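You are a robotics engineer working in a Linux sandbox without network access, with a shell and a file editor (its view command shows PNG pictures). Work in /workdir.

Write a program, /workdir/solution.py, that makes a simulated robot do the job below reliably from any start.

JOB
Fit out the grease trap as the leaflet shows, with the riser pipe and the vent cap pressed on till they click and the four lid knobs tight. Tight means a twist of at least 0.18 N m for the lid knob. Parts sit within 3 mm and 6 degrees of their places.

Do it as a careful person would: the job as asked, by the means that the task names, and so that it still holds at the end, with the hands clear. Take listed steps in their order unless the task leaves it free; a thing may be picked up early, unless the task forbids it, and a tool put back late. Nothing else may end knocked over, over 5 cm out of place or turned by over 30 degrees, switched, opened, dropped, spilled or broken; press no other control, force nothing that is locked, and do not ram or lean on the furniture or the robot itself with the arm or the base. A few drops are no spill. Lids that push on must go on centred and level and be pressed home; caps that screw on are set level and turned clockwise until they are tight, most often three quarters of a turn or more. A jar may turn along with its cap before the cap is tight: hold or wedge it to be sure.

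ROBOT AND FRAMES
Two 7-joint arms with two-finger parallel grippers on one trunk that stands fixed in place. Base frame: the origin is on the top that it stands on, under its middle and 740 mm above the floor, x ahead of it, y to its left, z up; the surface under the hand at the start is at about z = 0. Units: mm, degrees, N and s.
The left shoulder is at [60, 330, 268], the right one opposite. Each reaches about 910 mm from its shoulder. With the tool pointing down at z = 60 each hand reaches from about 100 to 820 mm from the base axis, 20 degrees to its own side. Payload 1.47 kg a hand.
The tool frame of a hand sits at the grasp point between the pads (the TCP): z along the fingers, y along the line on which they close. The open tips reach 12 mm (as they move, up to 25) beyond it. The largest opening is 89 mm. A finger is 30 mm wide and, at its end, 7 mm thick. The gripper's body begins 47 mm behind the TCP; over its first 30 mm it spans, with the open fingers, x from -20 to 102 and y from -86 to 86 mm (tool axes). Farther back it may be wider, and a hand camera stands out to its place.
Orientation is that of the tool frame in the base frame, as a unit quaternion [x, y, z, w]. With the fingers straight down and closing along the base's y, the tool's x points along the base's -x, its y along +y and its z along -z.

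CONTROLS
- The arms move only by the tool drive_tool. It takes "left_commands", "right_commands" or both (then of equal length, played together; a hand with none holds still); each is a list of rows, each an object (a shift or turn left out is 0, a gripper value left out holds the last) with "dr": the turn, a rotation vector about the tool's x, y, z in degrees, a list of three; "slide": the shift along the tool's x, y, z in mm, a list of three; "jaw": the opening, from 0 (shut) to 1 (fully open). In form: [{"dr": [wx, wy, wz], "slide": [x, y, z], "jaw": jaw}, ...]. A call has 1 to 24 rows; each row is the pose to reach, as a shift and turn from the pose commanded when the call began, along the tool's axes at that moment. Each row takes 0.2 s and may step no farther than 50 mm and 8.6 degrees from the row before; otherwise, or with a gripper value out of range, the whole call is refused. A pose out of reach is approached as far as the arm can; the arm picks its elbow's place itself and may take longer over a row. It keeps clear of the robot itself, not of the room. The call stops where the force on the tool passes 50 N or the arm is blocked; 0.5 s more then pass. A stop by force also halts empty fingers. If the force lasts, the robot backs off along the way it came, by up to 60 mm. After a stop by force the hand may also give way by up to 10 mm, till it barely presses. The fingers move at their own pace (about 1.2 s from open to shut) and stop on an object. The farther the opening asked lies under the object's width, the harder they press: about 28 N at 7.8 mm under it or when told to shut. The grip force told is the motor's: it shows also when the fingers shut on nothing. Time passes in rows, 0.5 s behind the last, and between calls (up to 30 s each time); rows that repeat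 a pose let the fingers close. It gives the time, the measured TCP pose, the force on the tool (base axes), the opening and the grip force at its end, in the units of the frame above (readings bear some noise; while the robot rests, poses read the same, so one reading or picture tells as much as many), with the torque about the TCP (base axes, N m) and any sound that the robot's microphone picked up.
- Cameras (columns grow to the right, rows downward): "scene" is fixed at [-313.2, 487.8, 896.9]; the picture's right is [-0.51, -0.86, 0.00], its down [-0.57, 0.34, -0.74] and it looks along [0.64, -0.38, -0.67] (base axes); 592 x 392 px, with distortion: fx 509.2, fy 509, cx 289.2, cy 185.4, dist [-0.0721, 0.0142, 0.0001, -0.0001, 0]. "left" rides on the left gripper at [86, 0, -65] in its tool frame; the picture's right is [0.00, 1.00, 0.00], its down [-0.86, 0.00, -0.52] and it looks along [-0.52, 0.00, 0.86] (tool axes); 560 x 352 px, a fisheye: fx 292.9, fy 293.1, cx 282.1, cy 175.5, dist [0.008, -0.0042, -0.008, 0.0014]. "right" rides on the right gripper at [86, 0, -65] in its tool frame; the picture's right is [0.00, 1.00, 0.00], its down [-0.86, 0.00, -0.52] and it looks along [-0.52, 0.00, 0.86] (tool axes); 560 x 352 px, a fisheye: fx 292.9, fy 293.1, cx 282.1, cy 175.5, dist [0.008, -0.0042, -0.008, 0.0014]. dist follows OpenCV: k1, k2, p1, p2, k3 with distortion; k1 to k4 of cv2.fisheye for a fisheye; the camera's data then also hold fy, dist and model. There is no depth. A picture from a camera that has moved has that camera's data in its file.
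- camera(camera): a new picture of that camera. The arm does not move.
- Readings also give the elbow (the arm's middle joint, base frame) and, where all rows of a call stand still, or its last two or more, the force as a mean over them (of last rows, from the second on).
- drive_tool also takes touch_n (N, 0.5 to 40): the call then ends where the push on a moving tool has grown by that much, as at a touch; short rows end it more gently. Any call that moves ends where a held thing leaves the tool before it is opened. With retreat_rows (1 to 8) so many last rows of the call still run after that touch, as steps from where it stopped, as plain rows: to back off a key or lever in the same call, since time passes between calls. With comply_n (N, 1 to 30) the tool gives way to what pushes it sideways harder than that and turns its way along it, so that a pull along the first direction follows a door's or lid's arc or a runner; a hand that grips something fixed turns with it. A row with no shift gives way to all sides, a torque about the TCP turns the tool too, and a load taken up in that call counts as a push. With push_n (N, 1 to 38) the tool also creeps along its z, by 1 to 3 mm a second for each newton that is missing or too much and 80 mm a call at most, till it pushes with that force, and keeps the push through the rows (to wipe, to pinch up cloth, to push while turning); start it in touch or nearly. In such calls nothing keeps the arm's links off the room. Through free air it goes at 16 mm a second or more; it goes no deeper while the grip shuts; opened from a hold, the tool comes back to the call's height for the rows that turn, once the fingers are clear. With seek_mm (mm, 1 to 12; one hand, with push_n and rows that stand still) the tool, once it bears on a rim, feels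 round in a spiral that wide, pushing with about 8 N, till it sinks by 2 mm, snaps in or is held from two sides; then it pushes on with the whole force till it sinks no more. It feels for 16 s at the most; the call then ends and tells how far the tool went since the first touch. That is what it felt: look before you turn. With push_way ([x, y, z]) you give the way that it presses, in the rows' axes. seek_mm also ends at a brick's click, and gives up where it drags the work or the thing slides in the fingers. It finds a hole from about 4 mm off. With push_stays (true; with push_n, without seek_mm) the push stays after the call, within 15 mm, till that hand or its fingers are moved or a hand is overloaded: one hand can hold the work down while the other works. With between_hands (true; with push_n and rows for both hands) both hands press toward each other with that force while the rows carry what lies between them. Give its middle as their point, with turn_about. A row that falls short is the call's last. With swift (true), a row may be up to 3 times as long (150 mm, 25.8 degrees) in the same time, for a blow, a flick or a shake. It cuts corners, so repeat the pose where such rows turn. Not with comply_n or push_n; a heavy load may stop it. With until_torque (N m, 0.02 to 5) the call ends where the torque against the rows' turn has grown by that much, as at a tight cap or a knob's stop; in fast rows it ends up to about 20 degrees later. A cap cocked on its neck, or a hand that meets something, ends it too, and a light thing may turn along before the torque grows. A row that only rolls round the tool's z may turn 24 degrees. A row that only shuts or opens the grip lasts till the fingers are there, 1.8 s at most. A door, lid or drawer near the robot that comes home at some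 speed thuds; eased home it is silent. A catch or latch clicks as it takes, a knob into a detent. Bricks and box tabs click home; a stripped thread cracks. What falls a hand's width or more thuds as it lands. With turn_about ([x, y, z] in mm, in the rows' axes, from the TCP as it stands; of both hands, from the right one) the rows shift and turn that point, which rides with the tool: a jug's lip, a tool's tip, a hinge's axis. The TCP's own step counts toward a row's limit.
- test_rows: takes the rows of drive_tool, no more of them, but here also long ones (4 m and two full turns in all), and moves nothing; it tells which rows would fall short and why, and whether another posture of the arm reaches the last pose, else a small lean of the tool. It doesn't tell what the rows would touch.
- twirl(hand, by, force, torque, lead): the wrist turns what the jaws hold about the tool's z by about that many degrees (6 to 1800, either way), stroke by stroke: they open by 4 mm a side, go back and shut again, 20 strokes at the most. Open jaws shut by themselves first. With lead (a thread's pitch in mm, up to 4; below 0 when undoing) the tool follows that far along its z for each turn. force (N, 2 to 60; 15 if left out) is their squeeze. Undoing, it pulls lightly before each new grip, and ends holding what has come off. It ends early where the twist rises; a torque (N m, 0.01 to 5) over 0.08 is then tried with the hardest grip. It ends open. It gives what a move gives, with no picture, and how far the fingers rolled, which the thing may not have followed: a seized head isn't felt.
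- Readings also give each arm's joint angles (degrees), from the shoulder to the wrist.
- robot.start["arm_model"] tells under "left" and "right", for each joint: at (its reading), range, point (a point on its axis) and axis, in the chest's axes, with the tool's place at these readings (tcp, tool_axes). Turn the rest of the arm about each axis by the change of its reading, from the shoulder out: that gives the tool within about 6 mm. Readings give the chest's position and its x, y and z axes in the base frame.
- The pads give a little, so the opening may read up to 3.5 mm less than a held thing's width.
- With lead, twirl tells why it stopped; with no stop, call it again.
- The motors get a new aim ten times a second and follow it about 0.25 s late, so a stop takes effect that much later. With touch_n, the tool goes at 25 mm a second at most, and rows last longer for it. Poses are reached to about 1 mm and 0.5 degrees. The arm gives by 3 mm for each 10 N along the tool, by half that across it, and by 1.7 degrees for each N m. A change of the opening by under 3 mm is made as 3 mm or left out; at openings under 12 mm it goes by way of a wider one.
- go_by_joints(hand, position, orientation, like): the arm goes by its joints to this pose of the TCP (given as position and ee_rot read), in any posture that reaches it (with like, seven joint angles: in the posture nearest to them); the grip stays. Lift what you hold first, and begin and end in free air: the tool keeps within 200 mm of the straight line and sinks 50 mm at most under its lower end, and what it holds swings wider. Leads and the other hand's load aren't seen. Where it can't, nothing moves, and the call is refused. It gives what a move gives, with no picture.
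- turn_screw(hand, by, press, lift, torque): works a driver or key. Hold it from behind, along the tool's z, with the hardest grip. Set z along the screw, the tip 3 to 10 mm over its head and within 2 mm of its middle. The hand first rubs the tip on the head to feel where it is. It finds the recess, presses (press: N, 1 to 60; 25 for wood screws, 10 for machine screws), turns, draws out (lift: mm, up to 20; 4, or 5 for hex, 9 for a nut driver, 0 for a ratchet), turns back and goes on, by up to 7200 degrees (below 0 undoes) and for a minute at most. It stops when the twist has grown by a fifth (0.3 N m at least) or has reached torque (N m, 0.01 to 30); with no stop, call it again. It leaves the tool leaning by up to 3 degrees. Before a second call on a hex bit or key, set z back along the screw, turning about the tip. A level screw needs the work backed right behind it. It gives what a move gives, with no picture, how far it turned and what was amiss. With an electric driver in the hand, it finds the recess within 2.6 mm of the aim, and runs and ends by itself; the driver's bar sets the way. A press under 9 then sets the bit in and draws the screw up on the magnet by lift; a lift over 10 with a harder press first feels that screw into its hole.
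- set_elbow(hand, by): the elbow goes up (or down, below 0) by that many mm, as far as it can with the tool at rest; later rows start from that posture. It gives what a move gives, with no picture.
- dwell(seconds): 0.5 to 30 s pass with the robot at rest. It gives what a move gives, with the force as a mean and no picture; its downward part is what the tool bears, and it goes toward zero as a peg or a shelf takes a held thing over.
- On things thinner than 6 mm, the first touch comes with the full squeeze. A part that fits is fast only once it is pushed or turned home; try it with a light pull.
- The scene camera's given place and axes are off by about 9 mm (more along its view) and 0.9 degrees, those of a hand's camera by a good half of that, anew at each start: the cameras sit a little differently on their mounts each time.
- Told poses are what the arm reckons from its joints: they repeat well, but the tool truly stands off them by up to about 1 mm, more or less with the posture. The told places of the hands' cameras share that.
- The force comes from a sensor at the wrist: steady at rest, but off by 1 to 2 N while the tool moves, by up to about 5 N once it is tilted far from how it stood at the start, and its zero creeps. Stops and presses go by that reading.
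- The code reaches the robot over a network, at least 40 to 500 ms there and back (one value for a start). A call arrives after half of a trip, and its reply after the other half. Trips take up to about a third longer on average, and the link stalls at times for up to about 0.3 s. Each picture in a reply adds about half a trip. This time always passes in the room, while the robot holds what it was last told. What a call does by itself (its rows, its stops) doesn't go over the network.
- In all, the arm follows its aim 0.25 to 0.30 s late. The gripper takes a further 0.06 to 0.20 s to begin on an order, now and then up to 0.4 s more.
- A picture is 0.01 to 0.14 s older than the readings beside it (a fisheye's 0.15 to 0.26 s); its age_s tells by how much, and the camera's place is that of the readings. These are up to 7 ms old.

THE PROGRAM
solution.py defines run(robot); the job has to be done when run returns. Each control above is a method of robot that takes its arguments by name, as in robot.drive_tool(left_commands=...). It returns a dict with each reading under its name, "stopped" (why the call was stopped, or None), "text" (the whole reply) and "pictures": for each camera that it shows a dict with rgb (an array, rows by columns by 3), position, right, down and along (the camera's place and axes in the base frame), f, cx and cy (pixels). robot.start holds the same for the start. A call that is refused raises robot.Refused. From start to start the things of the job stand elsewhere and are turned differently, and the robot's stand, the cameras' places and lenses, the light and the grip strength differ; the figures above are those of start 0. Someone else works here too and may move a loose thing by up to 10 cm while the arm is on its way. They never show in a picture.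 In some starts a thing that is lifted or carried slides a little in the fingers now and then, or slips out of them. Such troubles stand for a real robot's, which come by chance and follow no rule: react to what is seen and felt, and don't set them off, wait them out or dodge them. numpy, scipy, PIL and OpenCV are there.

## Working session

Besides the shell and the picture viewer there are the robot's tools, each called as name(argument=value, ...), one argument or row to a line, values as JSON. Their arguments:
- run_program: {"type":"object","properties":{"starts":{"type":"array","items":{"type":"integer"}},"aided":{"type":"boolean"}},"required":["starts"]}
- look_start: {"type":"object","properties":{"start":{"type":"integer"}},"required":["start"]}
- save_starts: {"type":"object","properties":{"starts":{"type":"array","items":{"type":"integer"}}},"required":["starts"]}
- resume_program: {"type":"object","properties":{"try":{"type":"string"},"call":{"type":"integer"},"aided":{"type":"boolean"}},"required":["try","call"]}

Start 0 reads:
time_s: 0.0
left_position: [350.2, 302.8, 331.0]
left_ee_rot: [-0.001, 1.0, -0.002, 0.001]
left_ft_force: [0.0, 0.0, 0.0]
left_moment: [0.0, 0.0, 0.0]
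left_opening: 88.9
left_grasp_force: 0.0
left_joint angles: [69.8, -54.6, -38.4, 130.0, -30.5, 96.5, -138.7]
left_elbow: [16.0, 543.1, 471.1]
right_position: [462.8, -7.3, 298.0]
right_ee_rot: [0.0, 1.0, 0.0, 0.0]
right_ft_force: [0.0, 0.0, 0.0]
right_moment: [0.0, 0.0, 0.0]
right_opening: 88.9
right_grasp_force: 0.0
right_joint angles: [25.9, 7.4, 13.8, 96.7, -1.8, 76.1, -140.0]
right_elbow: [133.9, -280.0, 552.1]
chest position: [0.0, 0.0, 268.0]
chest axes: [[1.0, 0.0, 0.0], [0.0, 1.0, 0.0], [0.0, 0.0, 1.0]]
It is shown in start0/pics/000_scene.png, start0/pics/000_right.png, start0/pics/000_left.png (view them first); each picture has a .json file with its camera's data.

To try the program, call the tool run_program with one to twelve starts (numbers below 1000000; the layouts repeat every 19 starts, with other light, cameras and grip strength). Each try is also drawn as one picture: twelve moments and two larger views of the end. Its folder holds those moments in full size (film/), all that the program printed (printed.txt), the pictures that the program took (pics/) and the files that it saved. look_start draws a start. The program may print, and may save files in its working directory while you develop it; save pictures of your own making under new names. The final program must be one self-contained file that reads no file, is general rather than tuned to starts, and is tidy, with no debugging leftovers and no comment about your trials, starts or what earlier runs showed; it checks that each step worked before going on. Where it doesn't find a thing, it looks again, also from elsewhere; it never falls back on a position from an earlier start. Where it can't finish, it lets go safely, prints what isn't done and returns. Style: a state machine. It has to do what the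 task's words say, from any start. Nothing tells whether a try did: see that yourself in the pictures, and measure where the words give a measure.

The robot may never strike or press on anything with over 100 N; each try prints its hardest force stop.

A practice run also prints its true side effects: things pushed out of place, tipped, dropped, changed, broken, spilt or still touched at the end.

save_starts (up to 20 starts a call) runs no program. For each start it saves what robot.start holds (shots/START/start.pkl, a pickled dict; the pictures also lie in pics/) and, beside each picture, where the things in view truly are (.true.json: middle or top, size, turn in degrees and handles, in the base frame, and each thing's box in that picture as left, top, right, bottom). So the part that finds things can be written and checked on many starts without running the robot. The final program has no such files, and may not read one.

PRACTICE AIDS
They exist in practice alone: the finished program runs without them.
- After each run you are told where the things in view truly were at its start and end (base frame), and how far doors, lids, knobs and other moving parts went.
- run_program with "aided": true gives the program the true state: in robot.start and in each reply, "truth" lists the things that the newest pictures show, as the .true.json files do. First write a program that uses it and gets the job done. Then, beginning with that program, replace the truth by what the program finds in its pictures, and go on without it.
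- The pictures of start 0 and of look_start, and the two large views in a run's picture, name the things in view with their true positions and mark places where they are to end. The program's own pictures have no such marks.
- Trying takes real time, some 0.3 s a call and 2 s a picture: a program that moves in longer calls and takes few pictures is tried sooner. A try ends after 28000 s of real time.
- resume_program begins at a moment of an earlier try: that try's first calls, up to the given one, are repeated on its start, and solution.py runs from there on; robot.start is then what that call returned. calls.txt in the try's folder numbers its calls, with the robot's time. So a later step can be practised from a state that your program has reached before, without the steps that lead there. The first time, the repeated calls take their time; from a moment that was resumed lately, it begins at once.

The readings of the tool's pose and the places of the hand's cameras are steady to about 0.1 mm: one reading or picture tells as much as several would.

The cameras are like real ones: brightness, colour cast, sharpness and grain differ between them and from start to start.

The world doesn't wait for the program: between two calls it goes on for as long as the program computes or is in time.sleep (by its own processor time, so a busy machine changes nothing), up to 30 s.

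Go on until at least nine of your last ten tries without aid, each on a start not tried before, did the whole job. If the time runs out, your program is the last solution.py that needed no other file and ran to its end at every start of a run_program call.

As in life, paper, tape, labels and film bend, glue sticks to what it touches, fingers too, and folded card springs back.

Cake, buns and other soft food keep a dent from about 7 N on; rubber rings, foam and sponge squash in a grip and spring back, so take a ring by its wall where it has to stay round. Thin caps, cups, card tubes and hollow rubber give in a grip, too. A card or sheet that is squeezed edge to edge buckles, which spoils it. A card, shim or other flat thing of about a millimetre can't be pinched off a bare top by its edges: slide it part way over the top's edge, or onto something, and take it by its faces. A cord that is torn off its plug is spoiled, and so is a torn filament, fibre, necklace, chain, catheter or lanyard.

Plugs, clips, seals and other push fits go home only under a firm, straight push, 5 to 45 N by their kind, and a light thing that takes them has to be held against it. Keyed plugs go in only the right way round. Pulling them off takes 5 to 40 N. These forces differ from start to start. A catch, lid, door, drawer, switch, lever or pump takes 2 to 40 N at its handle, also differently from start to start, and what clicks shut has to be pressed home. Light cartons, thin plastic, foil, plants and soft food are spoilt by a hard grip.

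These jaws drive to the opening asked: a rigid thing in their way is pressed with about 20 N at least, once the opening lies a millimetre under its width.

```bash
cd /workdir; ls -laR . | head -50; cat start0/pics/*.json; nproc; free -g
```

```text
.:
total 16
drwxr-xr-x  4 agent agent 4096 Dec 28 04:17 .
drwxr-xr-x 22 root  root  4096 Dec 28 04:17 ..
drwxr-xr-x  2 agent agent 4096 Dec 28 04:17 pics
drwxr-xr-x  3 agent agent 4096 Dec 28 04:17 start0

./pics:
total 8
drwxr-xr-x 2 agent agent 4096 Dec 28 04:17 .
drwxr-xr-x 4 agent agent 4096 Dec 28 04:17 ..

./start0:
total 12
drwxr-xr-x 3 agent agent 4096 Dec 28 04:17 .
drwxr-xr-x 4 agent agent 4096 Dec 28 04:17 ..
drwxr-xr-x 2 agent agent 4096 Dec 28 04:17 pics

./start0/pics:
total 912
drwxr-xr-x 2 agent agent   4096 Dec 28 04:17 .
drwxr-xr-x 3 agent agent   4096 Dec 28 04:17 ..
-rw-r--r-- 1 agent agent    267 Jan  1  1970 000_left.json
-rw-r--r-- 1 agent agent 298669 Jan  1  1970 000_left.png
-rw-r--r-- 1 agent agent    268 Jan  1  1970 000_right.json
-rw-r--r-- 1 agent agent 262777 Jan  1  1970 000_right.png
-rw-r--r-- 1 agent agent    275 Jan  1  1970 000_scene.json
-rw-r--r-- 1 agent agent 346517 Jan  1  1970 000_scene.png
{"position": [263.3, 302.5, 395.8], "right": [0.0004, 1.0, -0.006], "down": [0.8543, 0.0029, 0.5198], "along": [0.5198, -0.0053, -0.8543], "f": 292.9, "cx": 282.1, "cy": 175.5, "fy": 293.1, "dist": [0.008, -0.0042, -0.008, 0.0014], "model": "fisheye", "age_s": 0.208}{"position": [376.7, -7.8, 362.5], "right": [0.0013, 1.0, -0.0012], "down": [0.8552, -0.0005, 0.5182], "along": [0.5182, -0.0018, -0.8552], "f": 292.9, "cx": 282.1, "cy": 175.5, "fy": 293.1, "dist": [0.008, -0.0042, -0.008, 0.0014], "model": "fisheye", "age_s": 0.234}{"position": [-313.2, 487.8, 896.9], "right": [-0.511, -0.8596, 0.0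], "down": [-0.5748, 0.3417, -0.7435], "along": [0.6391, -0.3799, -0.6687], "f": 509.2, "cx": 289.2, "cy": 185.4, "fy": 509.0, "dist": [-0.0721, 0.0142, 0.0001, -0.0001, 0], "model": "radial", "age_s": 0.022}2
               total        used        free      shared  buff/cache   available
Mem:               3           0           3           0           0           3
Swap:              0           0           0
```

View /workdir/start0/pics/000_scene.png

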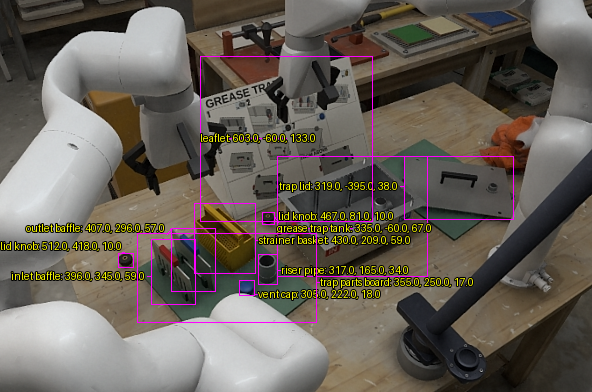

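View /workdir/start0/pics/000_right.png

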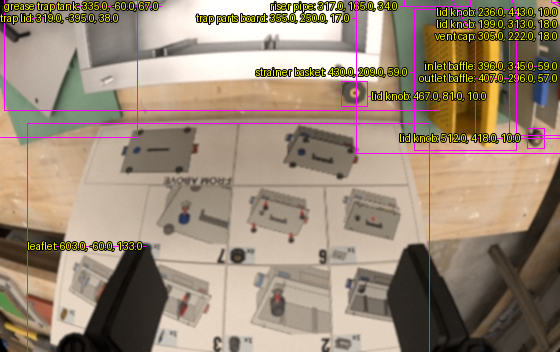

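View /workdir/start0/pics/000_left.png

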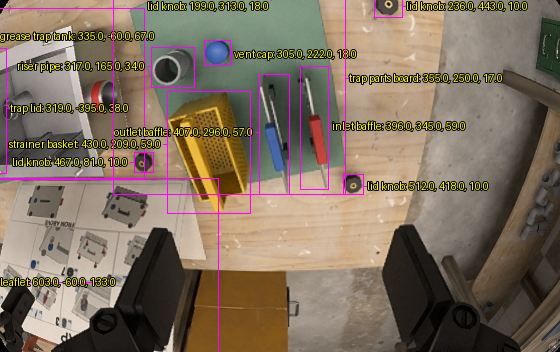

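save_starts(
  starts=[0,1,2,3,4,5,6,7,8,9,10,11,12,13,14,15,16,17,18],
)

```text
shots/0: start.pkl, pics/000_scene.true.json, pics/000_right.true.json, pics/000_left.true.json
shots/1: start.pkl, pics/000_scene.true.json, pics/000_right.true.json, pics/000_left.true.json
shots/2: start.pkl, pics/000_scene.true.json, pics/000_right.true.json, pics/000_left.true.json
shots/3: start.pkl, pics/000_scene.true.json, pics/000_right.true.json, pics/000_left.true.json
shots/4: start.pkl, pics/000_scene.true.json, pics/000_right.true.json, pics/000_left.true.json
shots/5: start.pkl, pics/000_scene.true.json, pics/000_right.true.json, pics/000_left.true.json
shots/6: start.pkl, pics/000_scene.true.json, pics/000_right.true.json, pics/000_left.true.json
shots/7: start.pkl, pics/000_scene.true.json, pics/000_right.true.json, pics/000_left.true.json
shots/8: start.pkl, pics/000_scene.true.json, pics/000_right.true.json, pics/000_left.true.json
shots/9: start.pkl, pics/000_scene.true.json, pics/000_right.true.json, pics/000_left.true.json
shots/10: start.pkl, pics/000_scene.true.json, pics/000_right.true.json, pics/000_left.true.json
shots/11: start.pkl, pics/000_scene.true.json, pics/000_right.true.json, pics/000_left.true.json
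shots/12: start.pkl, pics/000_scene.true.json, pics/000_right.true.json, pics/000_left.true.json
shots/13: start.pkl, pics/000_scene.true.json, pics/000_right.true.json, pics/000_left.true.json
shots/14: start.pkl, pics/000_scene.true.json, pics/000_right.true.json, pics/000_left.true.json
shots/15: start.pkl, pics/000_scene.true.json, pics/000_right.true.json, pics/000_left.true.json
shots/16: start.pkl, pics/000_scene.true.json, pics/000_right.true.json, pics/000_left.true.json
shots/17: start.pkl, pics/000_scene.true.json, pics/000_right.true.json, pics/000_left.true.json
shots/18: start.pkl, pics/000_scene.true.json, pics/000_right.true.json, pics/000_left.true.json
```

```bash
cd /workdir; ls shots/0 shots/0/pics; cat shots/0/pics/000_scene.true.json; echo; cat shots/0/pics/000_left.true.json; echo; python3 -c "
import pickle
d=pickle.load(open('shots/0/start.pkl','rb'))
for k,v in d.items():
    if k!='pictures': print(k,repr(v))
for k,v in d['pictures'].items():
    print(k,{a:(b if a!='rgb' else b.shape) for a,b in v.items()})
"; python3 -c "import cv2, scipy, numpy, sys; print(cv2.__version__, scipy.__version__, numpy.__version__, sys.version)"; pip list 2>/dev/null
```

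```text
shots/0:
pics
start.pkl

shots/0/pics:
000_left.json
000_left.png
000_left.true.json
000_right.json
000_right.png
000_right.true.json
000_scene.json
000_scene.png
000_scene.true.json
{"time_s": 0.0, "things": [{"name": "grease trap tank", "centre": [335.0, -60.0, 67.0], "size": [310.0, 192.0, 134.0], "yaw": -90.0, "tilt": 0, "foot_top_z": [0.0, 134.0], "box": [277, 156, 427, 276]}, {"name": "inlet baffle", "centre": [396.0, 345.0, 59.0], "size": [12.0, 142.0, 102.0], "yaw": -78.0, "tilt": 0, "foot_top_z": [8.0, 110.0], "box": [151, 239, 195, 304]}, {"name": "outlet baffle", "centre": [407.0, 296.0, 57.0], "size": [12.0, 142.0, 98.0], "yaw": -78.0, "tilt": 0, "foot_top_z": [8.0, 106.0], "box": [171, 228, 215, 291]}, {"name": "strainer basket", "centre": [430.0, 209.0, 59.0], "size": [66.0, 126.0, 101.0], "yaw": -78.0, "tilt": 0, "foot_top_z": [8.0, 109.0], "box": [194, 203, 255, 273]}, {"name": "trap lid", "centre": [319.0, -395.0, 38.0], "size": [270.0, 192.0, 39.0], "yaw": -131.0, "tilt": 0, "foot_top_z": [18.0, 57.0], "box": [404, 156, 513, 219]}, {"name": "riser pipe", "centre": [317.0, 165.0, 34.0], "size": [40.0, 38.0, 52.0], "yaw": -78.0, "tilt": 0, "foot_top_z": [8.0, 60.0], "box": [258, 254, 277, 284]}, {"name": "lid knob", "centre": [512.0, 418.0, 10.0], "size": [28.0, 28.0, 20.0], "yaw": 38.0, "tilt": 0, "foot_top_z": [0.0, 20.0], "box": [118, 253, 133, 267]}, {"name": "lid knob", "centre": [236.0, 443.0, 10.0], "size": [28.0, 28.0, 20.0], "yaw": -21.0, "tilt": 0, "foot_top_z": [0.0, 20.0]}, {"name": "lid knob", "centre": [199.0, 313.0, 18.0], "size": [28.0, 28.0, 20.0], "yaw": -61.0, "tilt": 0, "foot_top_z": [8.0, 28.0]}, {"name": "lid knob", "centre": [467.0, 81.0, 10.0], "size": [28.0, 28.0, 20.0], "yaw": 60.0, "tilt": 0, "foot_top_z": [0.0, 20.0], "box":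 [262, 212, 274, 224]}, {"name": "vent cap", "centre": [305.0, 222.0, 18.0], "size": [30.0, 30.0, 19.0], "yaw": 53.0, "tilt": 0, "foot_top_z": [8.0, 27.0], "box": [239, 280, 254, 295]}, {"name": "leaflet", "centre": [603.0, -60.0, 133.0], "size": [420.0, 193.0, 265.0], "yaw": -90.0, "tilt": 0, "foot_top_z": [0.0, 265.0], "box": [200, 56, 372, 221]}, {"name": "trap parts board", "centre": [355.0, 250.0, 17.0], "size": [250.0, 310.0, 33.0], "yaw": -78.0, "tilt": 0, "foot_top_z": [0.0, 33.0], "box": [137, 233, 316, 322]}]}
{"time_s": 0.0, "things": [{"name": "grease trap tank", "centre": [335.0, -60.0, 67.0], "size": [310.0, 192.0, 134.0], "yaw": -90.0, "tilt": 0, "foot_top_z": [0.0, 134.0], "box": [-47, 8, 144, 179]}, {"name": "inlet baffle", "centre": [396.0, 345.0, 59.0], "size": [12.0, 142.0, 102.0], "yaw": -78.0, "tilt": 0, "foot_top_z": [8.0, 110.0], "box": [300, 66, 328, 189]}, {"name": "outlet baffle", "centre": [407.0, 296.0, 57.0], "size": [12.0, 142.0, 98.0], "yaw": -78.0, "tilt": 0, "foot_top_z": [8.0, 106.0], "box": [259, 74, 289, 194]}, {"name": "strainer basket", "centre": [430.0, 209.0, 59.0], "size": [66.0, 126.0, 101.0], "yaw": -78.0, "tilt": 0, "foot_top_z": [8.0, 109.0], "box": [167, 91, 250, 213]}, {"name": "trap lid", "centre": [319.0, -395.0, 38.0], "size": [270.0, 192.0, 39.0], "yaw": -131.0, "tilt": 0, "foot_top_z": [18.0, 57.0], "box": [-47, 48, 6, 173]}, {"name": "riser pipe", "centre": [317.0, 165.0, 34.0], "size": [40.0, 38.0, 52.0], "yaw": -78.0, "tilt": 0, "foot_top_z": [8.0, 60.0], "box": [151, 47, 194, 87]}, {"name": "lid knob", "centre": [512.0, 418.0, 10.0], "size": [28.0, 28.0, 20.0], "yaw": 38.0, "tilt": 0, "foot_top_z": [0.0, 20.0], "box": [343, 174, 363, 194]}, {"name": "lid knob", "centre": [236.0, 443.0, 10.0], "size": [28.0, 28.0, 20.0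], "yaw": -21.0, "tilt": 0, "foot_top_z": [0.0, 20.0], "box": [374, -9, 402, 17]}, {"name": "lid knob", "centre": [199.0, 313.0, 18.0], "size": [28.0, 28.0, 20.0], "yaw": -61.0, "tilt": 0, "foot_top_z": [8.0, 28.0], "box": [275, -44, 301, -19]}, {"name": "lid knob", "centre": [467.0, 81.0, 10.0], "size": [28.0, 28.0, 20.0], "yaw": 60.0, "tilt": 0, "foot_top_z": [0.0, 20.0], "box": [134, 152, 153, 172]}, {"name": "vent cap", "centre": [305.0, 222.0, 18.0], "size": [30.0, 30.0, 19.0], "yaw": 53.0, "tilt": 0, "foot_top_z": [8.0, 27.0], "box": [204, 40, 230, 65]}, {"name": "leaflet", "centre": [603.0, -60.0, 133.0], "size": [420.0, 193.0, 265.0], "yaw": -90.0, "tilt": 0, "foot_top_z": [0.0, 265.0], "box": [-28, 178, 218, 382]}, {"name": "trap parts board", "centre": [355.0, 250.0, 17.0], "size": [250.0, 310.0, 33.0], "yaw": -78.0, "tilt": 0, "foot_top_z": [0.0, 33.0], "box": [113, -42, 345, 194]}]}
stopped None
text 'time_s: 0.0\nleft_position: [350.2, 302.8, 331.0]\nleft_ee_rot: [-0.001, 1.0, -0.002, 0.001]\nleft_ft_force: [0.0, 0.0, 0.0]\nleft_moment: [0.0, 0.0, 0.0]\nleft_opening: 88.9\nleft_grasp_force: 0.0\nleft_joint angles: [69.8, -54.6, -38.4, 130.0, -30.5, 96.5, -138.7]\nleft_elbow: [16.0, 543.1, 471.1]\nright_position: [462.8, -7.3, 298.0]\nright_ee_rot: [0.0, 1.0, 0.0, 0.0]\nright_ft_force: [0.0, 0.0, 0.0]\nright_moment: [0.0, 0.0, 0.0]\nright_opening: 88.9\nright_grasp_force: 0.0\nright_joint angles: [25.9, 7.4, 13.8, 96.7, -1.8, 76.1, -140.0]\nright_elbow: [133.9, -280.0, 552.1]\nchest position: [0.0, 0.0, 268.0]\nchest axes: [[1.0, 0.0, 0.0], [0.0, 1.0, 0.0], [0.0, 0.0, 1.0]]'
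time_s 0.0
left_position [350.2, 302.8, 331.0]
left_ee_rot [-0.001, 1.0, -0.002, 0.001]
left_ft_force [0.0, 0.0, 0.0]
left_moment [0.0, 0.0, 0.0]
left_opening 88.9
left_grasp_force 0.0
left_joint angles [69.8, -54.6, -38.4, 130.0, -30.5, 96.5, -138.7]
left_elbow [16.0, 543.1, 471.1]
right_position [462.8, -7.3, 298.0]
right_ee_rot [0.0, 1.0, 0.0, 0.0]
right_ft_force [0.0, 0.0, 0.0]
right_moment [0.0, 0.0, 0.0]
right_opening 88.9
right_grasp_force 0.0
right_joint angles [25.9, 7.4, 13.8, 96.7, -1.8, 76.1, -140.0]
right_elbow [133.9, -280.0, 552.1]
chest position [0.0, 0.0, 268.0]
chest axes [[1.0, 0.0, 0.0], [0.0, 1.0, 0.0], [0.0, 0.0, 1.0]]
arm_model {'left': {'at': [69.82, -54.62, -38.39, 129.99, -30.52, 96.5, -138.72], 'range': [[-175.0, 175.0], [-116.0, 118.0], [-175.0, 175.0], [-3.0, 181.0], [-175.0, 175.0], [-95.0, 178.0], [-175.0, 175.0]], 'point': [[60.0, 330.0, 0.0], [60.0, 330.0, 0.0], [-22.4, 554.2, 169.7], [16.4, 543.1, 203.2], [292.5, 354.0, 309.7], [292.5, 354.0, 309.7], [349.8, 303.5, 213.0]], 'axis': [[0.0, 0.0, -1.0], [0.9386, 0.345, 0.0], [0.2813, -0.7652, -0.579], [0.6117, 0.6079, -0.5063], [-0.7473, 0.654, -0.1175], [0.6588, 0.7523, -0.0022], [-0.0018, 0.0045, 1.0]], 'slides': [False, False, False, False, False, False, False], 'tcp': [350.1, 302.8, 63.2], 'tool_axes': [[-1.0, -0.0013, -0.0018], [-0.0013, 1.0, -0.0045], [0.0018, -0.0045, -1.0]]}, 'right': {'at': [25.89, 7.44, 13.82, 96.7, -1.83, 76.06, -139.97], 'range': [[-175.0, 175.0], [-116.0, 118.0], [-175.0, 175.0], [-3.0, 181.0], [-175.0, 175.0], [-95.0, 178.0], [-175.0, 175.0]], 'point': [[60.0, -330.0, 0.0], [60.0, -330.0, 0.0], [94.1, -313.4, 290.6], [134.1, -280.1, 284.0], [404.5, -56.1, 276.7], [404.5, -56.1, 276.7], [462.7, -7.2, 179.7]], 'axis': [[0.0, 0.0, 1.0], [-0.4366, 0.8996, 0.0], [0.1165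, 0.0566, 0.9916], [-0.6371, 0.7702, 0.0309], [0.7431, 0.6244, -0.2407], [-0.6433, 0.7656, 0.0], [0.0002, 0.0001, -1.0]], 'slides': [False, False, False, False, False, False, False], 'tcp': [462.8, -7.2, 29.9], 'tool_axes': [[-1.0, -0.0001, -0.0002], [-0.0001, 1.0, 0.0001], [0.0002, 0.0001, -1.0]]}}
scene {'position': array([-313.2,  487.8,  896.9]), 'right': array([-0.511 , -0.8596,  0.    ]), 'down': array([-0.5748,  0.3417, -0.7435]), 'along': array([ 0.6391, -0.3799, -0.6687]), 'f': 509.2, 'cx': 289.2, 'cy': 185.4, 'fy': 509.0, 'dist': array([-0.0721,  0.0142,  0.0001, -0.0001,  0.    ]), 'model': 'radial', 'age_s': 0.022, 'rgb': (392, 592, 3)}
right {'position': array([376.7,  -7.8, 362.5]), 'right': array([ 0.0013,  1.    , -0.0012]), 'down': array([ 8.552e-01, -5.000e-04,  5.182e-01]), 'along': array([ 0.5182, -0.0018, -0.8552]), 'f': 292.9, 'cx': 282.1, 'cy': 175.5, 'fy': 293.1, 'dist': array([ 0.008 , -0.0042, -0.008 ,  0.0014]), 'model': 'fisheye', 'age_s': 0.234, 'rgb': (352, 560, 3)}
left {'position': array([263.3, 302.5, 395.8]), 'right': array([ 4.e-04,  1.e+00, -6.e-03]), 'down': array([0.8543, 0.0029, 0.5198]), 'along': array([ 0.5198, -0.0053, -0.8543]), 'f': 292.9, 'cx': 282.1, 'cy': 175.5, 'fy': 293.1, 'dist': array([ 0.008 , -0.0042, -0.008 ,  0.0014]), 'model': 'fisheye', 'age_s': 0.208, 'rgb': (352, 560, 3)}
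4.12.0 1.16.1 2.3.5 3.13.15 (main, Aug  5 2026, 12:25:43) [GCC 15.3.0]
```

```bash
cd /workdir; cat > tl.py <<'E'
import pickle, json, numpy as np, cv2
def load(s): return pickle.load(open(f'shots/{s}/start.pkl','rb'))
def truth(s):
    out={}
    for c in ['scene','left','right']:
        for t in json.load(open(f'shots/{s}/pics/000_{c}.true.json'))['things']:
            out[(t['name'],tuple(t['centre']))]=t
    return list(out.values())
E
python3 -c "
from tl import *
for s in range(19):
    d=load(s)
    print('---',s,d['left_position'],d['right_position'],d['chest position'], d['pictures']['scene']['position'], [ (p['rgb'].shape,p['f'],p['model']) for p in d['pictures'].values()])
    for t in truth(s): print('   ',t['name'],t['centre'],t['size'],t['yaw'],t['tilt'], {k:v for k,v in t.items() if k not in('name','centre','size','yaw','tilt','box','foot_top_z')} or '')
ims=[load(s)['pictures']['scene']['rgb'] for s in range(19)]
ims=[cv2.resize(i,(592,392)) for i in ims]+[np.zeros((392,592,3),np.uint8)]
for k in range(0,20,6):
    a=ims[k:k+6]; a+= [ims[-1]]*(6-len(a))
    cv2.imwrite(f'm{k}.png',np.vstack([np.hstack(a[:3]),np.hstack(a[3:])])[...,::-1])
"
```

```text
--- 0 [350.2, 302.8, 331.0] [462.8, -7.3, 298.0] [0.0, 0.0, 268.0] [-313.2  487.8  896.9] [((392, 592, 3), 509.2, 'radial'), ((352, 560, 3), 292.9, 'fisheye'), ((352, 560, 3), 292.9, 'fisheye')]
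    grease trap tank [335.0, -60.0, 67.0] [310.0, 192.0, 134.0] -90.0 0 
    inlet baffle [396.0, 345.0, 59.0] [12.0, 142.0, 102.0] -78.0 0 
    outlet baffle [407.0, 296.0, 57.0] [12.0, 142.0, 98.0] -78.0 0 
    strainer basket [430.0, 209.0, 59.0] [66.0, 126.0, 101.0] -78.0 0 
    trap lid [319.0, -395.0, 38.0] [270.0, 192.0, 39.0] -131.0 0 
    riser pipe [317.0, 165.0, 34.0] [40.0, 38.0, 52.0] -78.0 0 
    lid knob [512.0, 418.0, 10.0] [28.0, 28.0, 20.0] 38.0 0 
    lid knob [236.0, 443.0, 10.0] [28.0, 28.0, 20.0] -21.0 0 
    lid knob [199.0, 313.0, 18.0] [28.0, 28.0, 20.0] -61.0 0 
    lid knob [467.0, 81.0, 10.0] [28.0, 28.0, 20.0] 60.0 0 
    vent cap [305.0, 222.0, 18.0] [30.0, 30.0, 19.0] 53.0 0 
    leaflet [603.0, -60.0, 133.0] [420.0, 193.0, 265.0] -90.0 0 
    trap parts board [355.0, 250.0, 17.0] [250.0, 310.0, 33.0] -78.0 0 
--- 1 [68.6, 730.5, 309.4] [388.3, 50.8, 335.2] [-0.3, 0.0, 268.0] [  39.1  340.1 1186.4] [((392, 592, 3), 408.7, 'radial'), ((352, 560, 3), 292.9, 'fisheye'), ((352, 560, 3), 292.9, 'fisheye')]
    grease trap tank [335.0, 240.0, 67.0] [310.0, 192.0, 134.0] -90.0 0 
    inlet baffle [396.0, 645.0, 59.0] [12.0, 142.0, 102.0] -78.0 0 
    outlet baffle [407.0, 596.0, 57.0] [12.0, 142.0, 98.0] -78.0 0 
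    strainer basket [430.0, 509.0, 59.0] [66.0, 126.0, 101.0] -78.0 0 
    trap lid [286.0, -107.0, 38.0] [270.0, 192.0, 39.0] -24.0 0 
    riser pipe [256.0, 762.0, 19.0] [40.0, 38.0, 52.0] 91.0 92 
    lid knob [35.0, 551.0, 10.0] [28.0, 28.0, 20.0] 61.0 0 
    lid knob [153.0, 724.0, 10.0] [28.0, 28.0, 20.0] 64.0 0 
    lid knob [274.0, 499.0, 18.0] [28.0, 28.0, 20.0] -71.0 0 
    lid knob [287.0, 701.0, 10.0] [28.0, 28.0, 20.0] -167.0 0 
    vent cap [280.0, 571.0, 18.0] [30.0, 30.0, 19.0] -93.0 0 
    trap lid board [344.0, -72.0, 9.0] [250.0, 310.0, 18.0] -85.0 0 
    leaflet [613.0, 207.0, 133.0] [420.0, 193.0, 265.0] -91.0 0 
--- 2 [388.3, 46.9, 320.2] [381.3, -262.7, 307.8] [-0.1, 0.1, 268.1] [  -1.4 -283.2 1165.2] [((392, 592, 3), 389.1, 'radial'), ((352, 560, 3), 292.9, 'fisheye'), ((352, 560, 3), 292.9, 'fisheye')]
    grease trap tank [285.0, -210.0, 67.0] [310.0, 192.0, 134.0] -90.0 0 
    inlet baffle [347.0, 195.0, 59.0] [12.0, 142.0, 102.0] -78.0 0 
    outlet baffle [357.0, 146.0, 57.0] [12.0, 142.0, 98.0] -78.0 0 
    strainer basket [380.0, 59.0, 59.0] [66.0, 126.0, 101.0] -78.0 0 
    trap lid [262.0, -589.0, 38.0] [270.0, 192.0, 39.0] -3.0 0 
    riser pipe [137.0, -68.0, 19.0] [40.0, 38.0, 52.0] -81.0 92 
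    lid knob [298.0, 23.0, 18.0] [28.0, 28.0, 20.0] -172.0 0 
    lid knob [174.0, 112.0, 18.0] [28.0, 28.0, 20.0] 48.0 0 
    lid knob [166.0, 270.0, 10.0] [28.0, 28.0, 20.0] 96.0 0 
    lid knob [45.0, 228.0, 10.0] [28.0, 28.0, 20.0] -79.0 0 
    vent cap [271.0, 81.0, 18.0] [30.0, 30.0, 19.0] 56.0 0 
    leaflet [557.0, -232.0, 133.0] [420.0, 193.0, 265.0] -89.0 0 
    trap parts board [305.0, 100.0, 17.0] [250.0, 310.0, 33.0] -78.0 0 
    trap lid board [276.0, -558.0, 9.0] [250.0, 310.0, 18.0] -89.0 0 
--- 3 [370.1, 129.5, 377.8] [549.8, -329.8, 357.0] [-0.0, 0.1, 267.9] [ 40.2 705.7 685.2] [((392, 592, 3), 395.6, 'radial'), ((352, 560, 3), 292.9, 'fisheye'), ((352, 560, 3), 292.9, 'fisheye')]
    grease trap tank [335.0, -160.0, 67.0] [310.0, 192.0, 134.0] -90.0 0 
    inlet baffle [396.0, 245.0, 59.0] [12.0, 142.0, 102.0] -78.0 0 
    outlet baffle [407.0, 196.0, 57.0] [12.0, 142.0, 98.0] -78.0 0 
    strainer basket [212.0, 300.0, 55.0] [66.0, 126.0, 101.0] 61.0 4 
    trap lid [308.0, -507.0, 38.0] [270.0, 192.0, 39.0] 87.0 0 
    riser pipe [478.0, 150.0, 27.0] [40.0, 38.0, 52.0] -122.0 92 
    lid knob [322.0, 375.0, 10.0] [28.0, 28.0, 20.0] 112.0 0 
    lid knob [233.0, 181.0, 18.0] [28.0, 28.0, 20.0] 117.0 0 
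    lid knob [457.0, 76.0, 18.0] [28.0, 28.0, 20.0] 52.0 0 
    lid knob [338.0, 22.0, 18.0] [28.0, 28.0, 20.0] -6.0 0 
    vent cap [304.0, 102.0, 18.0] [30.0, 30.0, 19.0] -31.0 0 
    leaflet [607.0, -167.0, 133.0] [420.0, 193.0, 265.0] -91.0 0 
    trap parts board [355.0, 150.0, 17.0] [250.0, 310.0, 33.0] -78.0 0 Traceback (most recent call last):
  File "<string>", line 6, in <module>
    for t in truth(s): print('   ',t['name'],t['centre'],t['size'],t['yaw'],t['tilt'], {k:v for k,v in t.items() if k not in('name','centre','size','yaw','tilt','box','foot_top_z')} or '')
                                                         ~^^^^^^^^
KeyError: 'size'
```

```bash
cd /workdir; python3 -c "
from tl import *
for s in range(3,19):
    d=load(s)
    print('---',s,d['left_position'],d['right_position'],d['chest position'], d['pictures']['scene']['position'], [ (p['rgb'].shape[:2],p['f']) for p in d['pictures'].values()])
    for t in truth(s): print('   ',t['name'],t['centre'],t.get('yaw'),t.get('tilt'), {k:v for k,v in t.items() if k not in('name','centre','size','yaw','tilt','box','foot_top_z')} or '')
ims=[load(s)['pictures']['scene']['rgb'] for s in range(19)]
ims=[cv2.resize(i,(592,392)) for i in ims]+[np.zeros((392,592,3),np.uint8)]
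for k in range(0,20,6):
    a=ims[k:k+6]; a+= [ims[-1]]*(6-len(a))
    cv2.imwrite(f'm{k}.png',np.vstack([np.hstack(a[:3]),np.hstack(a[3:])])[...,::-1])
" | sed 's/\.0//g'
```

```text
--- 3 [370.1, 129.5, 377.8] [549.8, -329.8, 357] [-0, 0.1, 267.9] [ 40.2 705.7 685.2] [((392, 592), 395.6), ((352, 560), 292.9), ((352, 560), 292.9)]
    grease trap tank [335, -160, 67] -90 0 
    inlet baffle [396, 245, 59] -78 0 
    outlet baffle [407, 196, 57] -78 0 
    strainer basket [212, 300, 55] 61 4 
    trap lid [308, -507, 38] 87 0 
    riser pipe [478, 150, 27] -122 92 
    lid knob [322, 375, 10] 112 0 
    lid knob [233, 181, 18] 117 0 
    lid knob [457, 76, 18] 52 0 
    lid knob [338, 22, 18] -6 0 
    vent cap [304, 102, 18] -31 0 
    leaflet [607, -167, 133] -91 0 
    trap parts board [355, 150, 17] -78 0 
    snapper wheel stem [928, -275, 169] None None {'moves': 'slides', 'axis': [0, 0, 1], 'now': -0, 'shut_open': [0, 4]}
    tile snapper lever [887, -592, 291] None None {'handles': [[875, -605, 352]], 'moves': 'turns', 'axis': [0, -1, 0], 'pivot': [928, -605, 185], 'now': -0, 'shut_open': [0, 55]}
    trap lid board [324, -494, 9] -87 0 
--- 4 [318.9, 36.5, 393.4] [356.4, -294.6, 385.2] [0.1, 0, 267.9] [ -25.1  -84.4 1142.4] [((392, 592), 509.2), ((352, 560), 292.9), ((352, 560), 292.9)]
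    grease trap tank [285, -210, 67] -90 0 
    inlet baffle [347, 195, 59] -78 0 
    outlet baffle [357, 146, 57] -78 0 
    strainer basket [380, 59, 59] -78 0 
    trap lid [275, -533, 38] -132 0 
    riser pipe [418, -74, 19] -4 92 
    lid knob [210, -37, 18] -16 0 
    lid knob [75, 228, 10] 94 0 
    lid knob [233, 279, 10] -134 0 
    lid knob [36, -116, 10] -44 0 
    vent cap [242, 93, 18] -84 0 
    leaflet [560, -213, 133] -90 0 
    trap parts board [305, 100, 17] -78 0 
    trap lid board [304, -512, 9] -82 0 
--- 5 [318.6, -35, 391.9] [426.3, -430.2, 295.8] [-0.1, -0, 268.1] [ -23.7 -197.8 1175.3] [((392, 592), 426.7), ((352, 560), 292.9), ((352, 560), 292.9)]
    grease trap tank [285, -210, 67] -90 0 
    inlet baffle [346, 195, 59] -78 0 
    outlet baffle [357, 146, 57] -78 0 
    strainer basket [380, 59, 59] -78 0 
    trap lid [219, -584, 37] 1 6 
    riser pipe [114, 180, 23] 55 83 
    lid knob [179, 60, 18] 82 0 
    lid knob [214, 205, 18] 18 0 
    lid knob [18, -96, 10] 42 0 
    lid knob [182, 300, 10] 166 0 
    vent cap [247, 97, 18] -78 0 
    leaflet [553, -210, 133] -90 0 
    trap lid board [286, -540, 9] -82 0 
    trap parts board [305, 100, 17] -78 0 
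--- 6 [351.2, 371.9, 368.7] [390.7, 30.4, 286.8] [-0.1, -0, 268] [ -79.9 1226.8  584.1] [((392, 592), 421.6), ((352, 560), 292.9), ((352, 560), 292.9)]
    grease trap tank [335, 340, 67] -90 0 
    inlet baffle [397, 745, 59] -78 0 
    outlet baffle [407, 696, 57] -78 0 
    strainer basket [449, 632, 59] 105 0 
    trap lid [249, 19, 37] -27 6 
    riser pipe [167, 481, 19] 121 92 
    lid knob [266, 833, 10] -148 0 
    lid knob [351, 522, 18] 177 0 
    lid knob [63, 670, 10] 64 0 
    lid knob [218, 703, 18] -85 0 
    vent cap [330, 636, 18] 26 0 
    trap lid board [320, 45, 9] -85 0 
    leaflet [620, 331, 133] -91 0 
    orange work t-shirt [312, -268, 44] None None {'corners': [[241, -358, 3], [460, -333, 7], [413, -184, 2], [237, -205, 61]], 'top_z': 144, 'own_corners': [[320, -362, 3], [294, -258, 2], [441, -349, 12], [253, -337, 1]], 'lies_open': 0.12, 'neck': [344, -158, 5]}
--- 7 [526.7, 85.8, 348.5] [386.3, -254.1, 320.6] [-0, 0, 267.9] [-174.9 -325.2 1098.7] [((392, 592), 494.6), ((352, 560), 292.9), ((352, 560), 292.9)]
    grease trap tank [335, -210, 67] -90 0 
    inlet baffle [397, 195, 59] -78 0 
    outlet baffle [407, 146, 57] -78 0 
    strainer basket [439, 44, 59] 24 0 
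    trap lid [276, -511, 38] 8 0 
    riser pipe [523, 45, 26] 63 94 
    lid knob [30, 117, 10] -137 0 
    lid knob [172, -35, 10] -74 0 
    lid knob [363, 259, 10] -87 0 
    lid knob [117, 250, 10] 162 0 
    vent cap [297, 97, 18] -78 0 
    leaflet [610, -214, 133] -91 0 
    trap parts board [355, 100, 17] -78 0 
    trap lid board [332, -511, 9] -88 0 
--- 8 [349.6, 176.5, 326.9] [361.7, -150.6, 320.2] [0.1, -0.1, 268.1] [-234.2  398.7  916.7] [((392, 592), 503.6), ((352, 560), 292.9), ((352, 560), 292.9)]
    grease trap tank [335, -160, 67] -90 0 
    inlet baffle [397, 245, 59] -78 0 
    outlet baffle [407, 196, 57] -78 0 
    strainer basket [460, 112, 59] -175 0 
    trap lid [328, -492, 38] 4 0 
    riser pipe [327, 38, 27] -46 92 
    lid knob [434, 366, 10] 58 0 
    lid knob [16, 128, 10] -112 0 
    lid knob [259, 218, 18] 103 0 
    lid knob [339, 317, 10] -110 0 
    vent cap [332, 116, 18] 7 0 
    trap parts board [355, 150, 17] -78 0 
    leaflet [612, -161, 133] -88 0 
--- 9 [365.2, 141.6, 328.8] [405.8, -222.4, 309.4] [0.1, 0.1, 268] [   20.8 -1012.4   495.4] [((392, 592), 414.1), ((352, 560), 292.9), ((352, 560), 292.9)]
    grease trap tank [335, -160, 67] -90 0 
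    inlet baffle [397, 245, 59] -78 0 
    outlet baffle [407, 196, 57] -78 0 
    strainer basket [430, 109, 59] -78 0 
    trap lid [305, -492, 38] 14 0 
    riser pipe [278, 347, 19] 121 92 
    lid knob [347, 66, 18] 55 0 
    lid knob [154, 237, 10] 99 0 
    lid knob [562, 232, 10] -53 0 
    lid knob [178, 30, 10] -1 0 
    vent cap [297, 147, 18] -78 0 
    leaflet [606, -183, 133] -90 0 
    trap parts board [355, 150, 17] -78 0 
    trap lid board [305, -492, 9] -76 0 
--- 10 [400.6, 232, 288.3] [385.2, -74.7, 386.6] [-0, -0, 268] [  -8.6 -191.1 1145.6] [((392, 592), 509.2), ((352, 560), 292.9), ((352, 560), 292.9)]
    grease trap tank [335, -60, 67] -90 0 
    inlet baffle [396, 345, 59] -78 0 
    outlet baffle [407, 296, 57] -78 0 
    strainer basket [430, 209, 59] -78 0 
    trap lid [399, -404, 38] -1 0 
    riser pipe [278, 149, 27] 1 92 
    lid knob [159, 355, 13] -134 90 
    lid knob [368, 459, 10] -179 0 
    lid knob [161, 102, 10] -102 0 
    lid knob [470, 153, 18] -64 0 
    vent cap [335, 230, 18] -88 0 
    trap parts board [355, 250, 17] -78 0 
    leaflet [603, -60, 133] -90 0 
--- 11 [386.9, 58.9, 304.9] [341.1, -312.9, 378.8] [0.1, -0.2, 267.8] [-235.9  256.1 1014.1] [((392, 592), 422.3), ((352, 560), 292.9), ((352, 560), 292.9)]
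    grease trap tank [335, -210, 67] -90 0 
    inlet baffle [397, 195, 59] -78 0 
    outlet baffle [407, 146, 57] -78 0 
    strainer basket [430, 59, 59] -78 0 
    trap lid [297, -555, 38] -172 0 
    riser pipe [96, -65, 19] 99 92 
    lid knob [463, -67, 10] -26 0 
    lid knob [497, 279, 10] -15 0 
    lid knob [187, 253, 10] -10 0 
    lid knob [105, 174, 10] -178 0 
    vent cap [305, 60, 18] -90 0 
    trap parts board [355, 100, 17] -78 0 
    leaflet [603, -210, 133] -90 0 
    trap lid board [310, -520, 9] -80 0 
--- 12 [337.8, 198, 350.9] [385.3, -70.1, 321] [0, -0.1, 268] [-152.4   -5.2 1122.8] [((392, 592), 509.2), ((352, 560), 292.9), ((352, 560), 292.9)]
    grease trap tank [310, -92, 67] 179 0 
    inlet baffle [397, 345, 59] -78 0 
    outlet baffle [407, 296, 57] -78 0 
    strainer basket [431, 209, 59] -78 0 
    trap lid [332, -424, 38] -174 0 
    riser pipe [271, 298, 27] -49 92 
    lid knob [206, 309, 18] -70 0 
    lid knob [433, 76, 10] 161 0 
    lid knob [348, 72, 10] 2 0 
    lid knob [373, 445, 10] -100 0 
    vent cap [297, 247, 18] -78 0 
    leaflet [603, -60, 133] -90 0 
    trap parts board [356, 250, 17] -78 0 
--- 13 [377.2, 537.3, 378.1] [386.8, 59.2, 339.8] [0.2, -0.1, 268.2] [-105.7 -152.5 1472.4] [((392, 592), 509.2), ((352, 560), 292.9), ((352, 560), 292.9)]
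    grease trap tank [295, 131, 67] 175 0 
    inlet baffle [397, 545, 59] -78 0 
    outlet baffle [407, 496, 57] -78 0 
    strainer basket [410, 367, 59] 108 0 
    trap lid [320, -157, 38] 14 0 
    riser pipe [340, 655, 19] 132 92 
    lid knob [79, 542, 10] 55 0 
    lid knob [73, 246, 10] 23 0 
    lid knob [279, 508, 18] -23 0 
    lid knob [309, 336, 18] -103 0 
    vent cap [303, 389, 18] -85 0 
    leaflet [603, 140, 133] -90 0 
    trap parts board [356, 450, 17] -78 0 
    trap lid board [320, -157, 9] -76 0 
--- 14 [384.3, 512.8, 327] [462.1, 26.4, 291.7] [0.1, 0.2, 268] [-137.7  947.5  538.5] [((392, 592), 459.7), ((352, 560), 292.9), ((352, 560), 292.9)]
    grease trap tank [335, -10, 67] -90 0 
    inlet baffle [394, 398, 59] -79 0 
    outlet baffle [404, 349, 57] -79 0 
    strainer basket [475, 283, 59] -88 0 
    trap lid [295, -374, 38] -171 0 
    riser pipe [305, 207, 27] -88 92 
    lid knob [455, 526, 10] -25 0 
    lid knob [251, 182, 18] 99 0 
    lid knob [157, 468, 10] 97 0 
    lid knob [250, 389, 18] -177 0 
    vent cap [287, 295, 18] -156 0 
    leaflet [612, -11, 133] -88 0 
    trap parts board [352, 303, 17] -79 0 
--- 15 [340.6, 193.3, 366.4] [363.9, -144.8, 308.3] [-0.2, -0, 268] [-1013.9 -1373.1   554.5] [((392, 592), 509.2), ((352, 560), 292.9), ((352, 560), 292.9)]
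    grease trap tank [335, -160, 67] -90 0 
    inlet baffle [396, 245, 59] -78 0 
    outlet baffle [407, 196, 57] -78 0 
    strainer basket [430, 109, 59] -78 0 
    trap lid [314, -495, 38] -4 0 
    riser pipe [316, 23, 27] -163 92 
    lid knob [336, 364, 10] -114 0 
    lid knob [194, 216, 18] 143 0 
    lid knob [42, 199, 10] 56 0 
    lid knob [282, 356, 10] -131 0 
    vent cap [297, 147, 18] -78 0 
    leaflet [605, -172, 133] -91 0 
    trap parts board [355, 150, 17] -78 0 
--- 16 [461.6, 32.2, 340.6] [349.3, -303.4, 390.6] [-0.1, 0.1, 268] [-100.8  -28.6  774.1] [((392, 592), 283), ((352, 560), 292.9), ((352, 560), 292.9)]
    grease trap tank [285, -210, 67] -90 0 
    inlet baffle [347, 195, 59] -78 0 
    outlet baffle [357, 146, 57] -78 0 
    strainer basket [380, 59, 59] -78 0 
    trap lid [235, -556, 38] -166 0 
    riser pipe [217, 277, 19] -43 92 
    lid knob [359, 297, 10] -157 0 
    lid knob [95, 236, 10] 111 0 
    lid knob [262, -28, 18] -132 0 
    lid knob [135, -68, 10] 12 0 
    vent cap [273, 73, 18] -160 0 
    leaflet [553, -210, 133] -90 0 
    trap parts board [305, 100, 17] -78 0 
--- 17 [346.8, 181.4, 339.4] [372, -122.2, 314.2] [-0, -0, 268.2] [-161.8  137.8 1172.8] [((392, 592), 509.2), ((352, 560), 292.9), ((352, 560), 292.9)]
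    grease trap tank [287, -54, 67] -8 0 
    inlet baffle [397, 345, 59] -78 0 
    outlet baffle [407, 296, 57] -78 0 
    strainer basket [431, 209, 59] -78 0 
    trap lid [369, -355, 38] -173 0 
    riser pipe [501, 451, 19] -158 92 
    lid knob [336, 164, 18] -19 0 
    lid knob [261, 356, 18] 72 0 
    lid knob [121, 116, 10] -26 0 
    lid knob [258, 303, 18] -70 0 
    vent cap [297, 247, 18] -78 0 
    leaflet [603, -60, 133] -90 0 
    trap parts board [356, 250, 17] -78 0 
    trap lid board [328, -335, 9] -85 0 
--- 18 [371, 124.2, 330.5] [340.8, -192.2, 365.8] [-0.1, 0, 267.8] [-92.1 -14.8 777.3] [((392, 592), 301.6), ((352, 560), 292.9), ((352, 560), 292.9)]
    grease trap tank [335, -160, 67] -90 0 
    inlet baffle [397, 245, 59] -78 0 
    outlet baffle [407, 196, 57] -78 0 
    strainer basket [430, 109, 59] -78 0 
    trap lid [344, -492, 38] 109 0 
    riser pipe [249, 52, 27] 151 92 
    lid knob [126, -2, 10] -157 0 
    lid knob [271, 196, 18] -34 0 
    lid knob [430, 378, 10] -48 0 
    lid knob [243, 249, 18] 100 0 
    vent cap [321, 106, 18] 126 0 
    trap parts board [355, 150, 17] -78 0 
    leaflet [603, -160, 133] -90 0 
```

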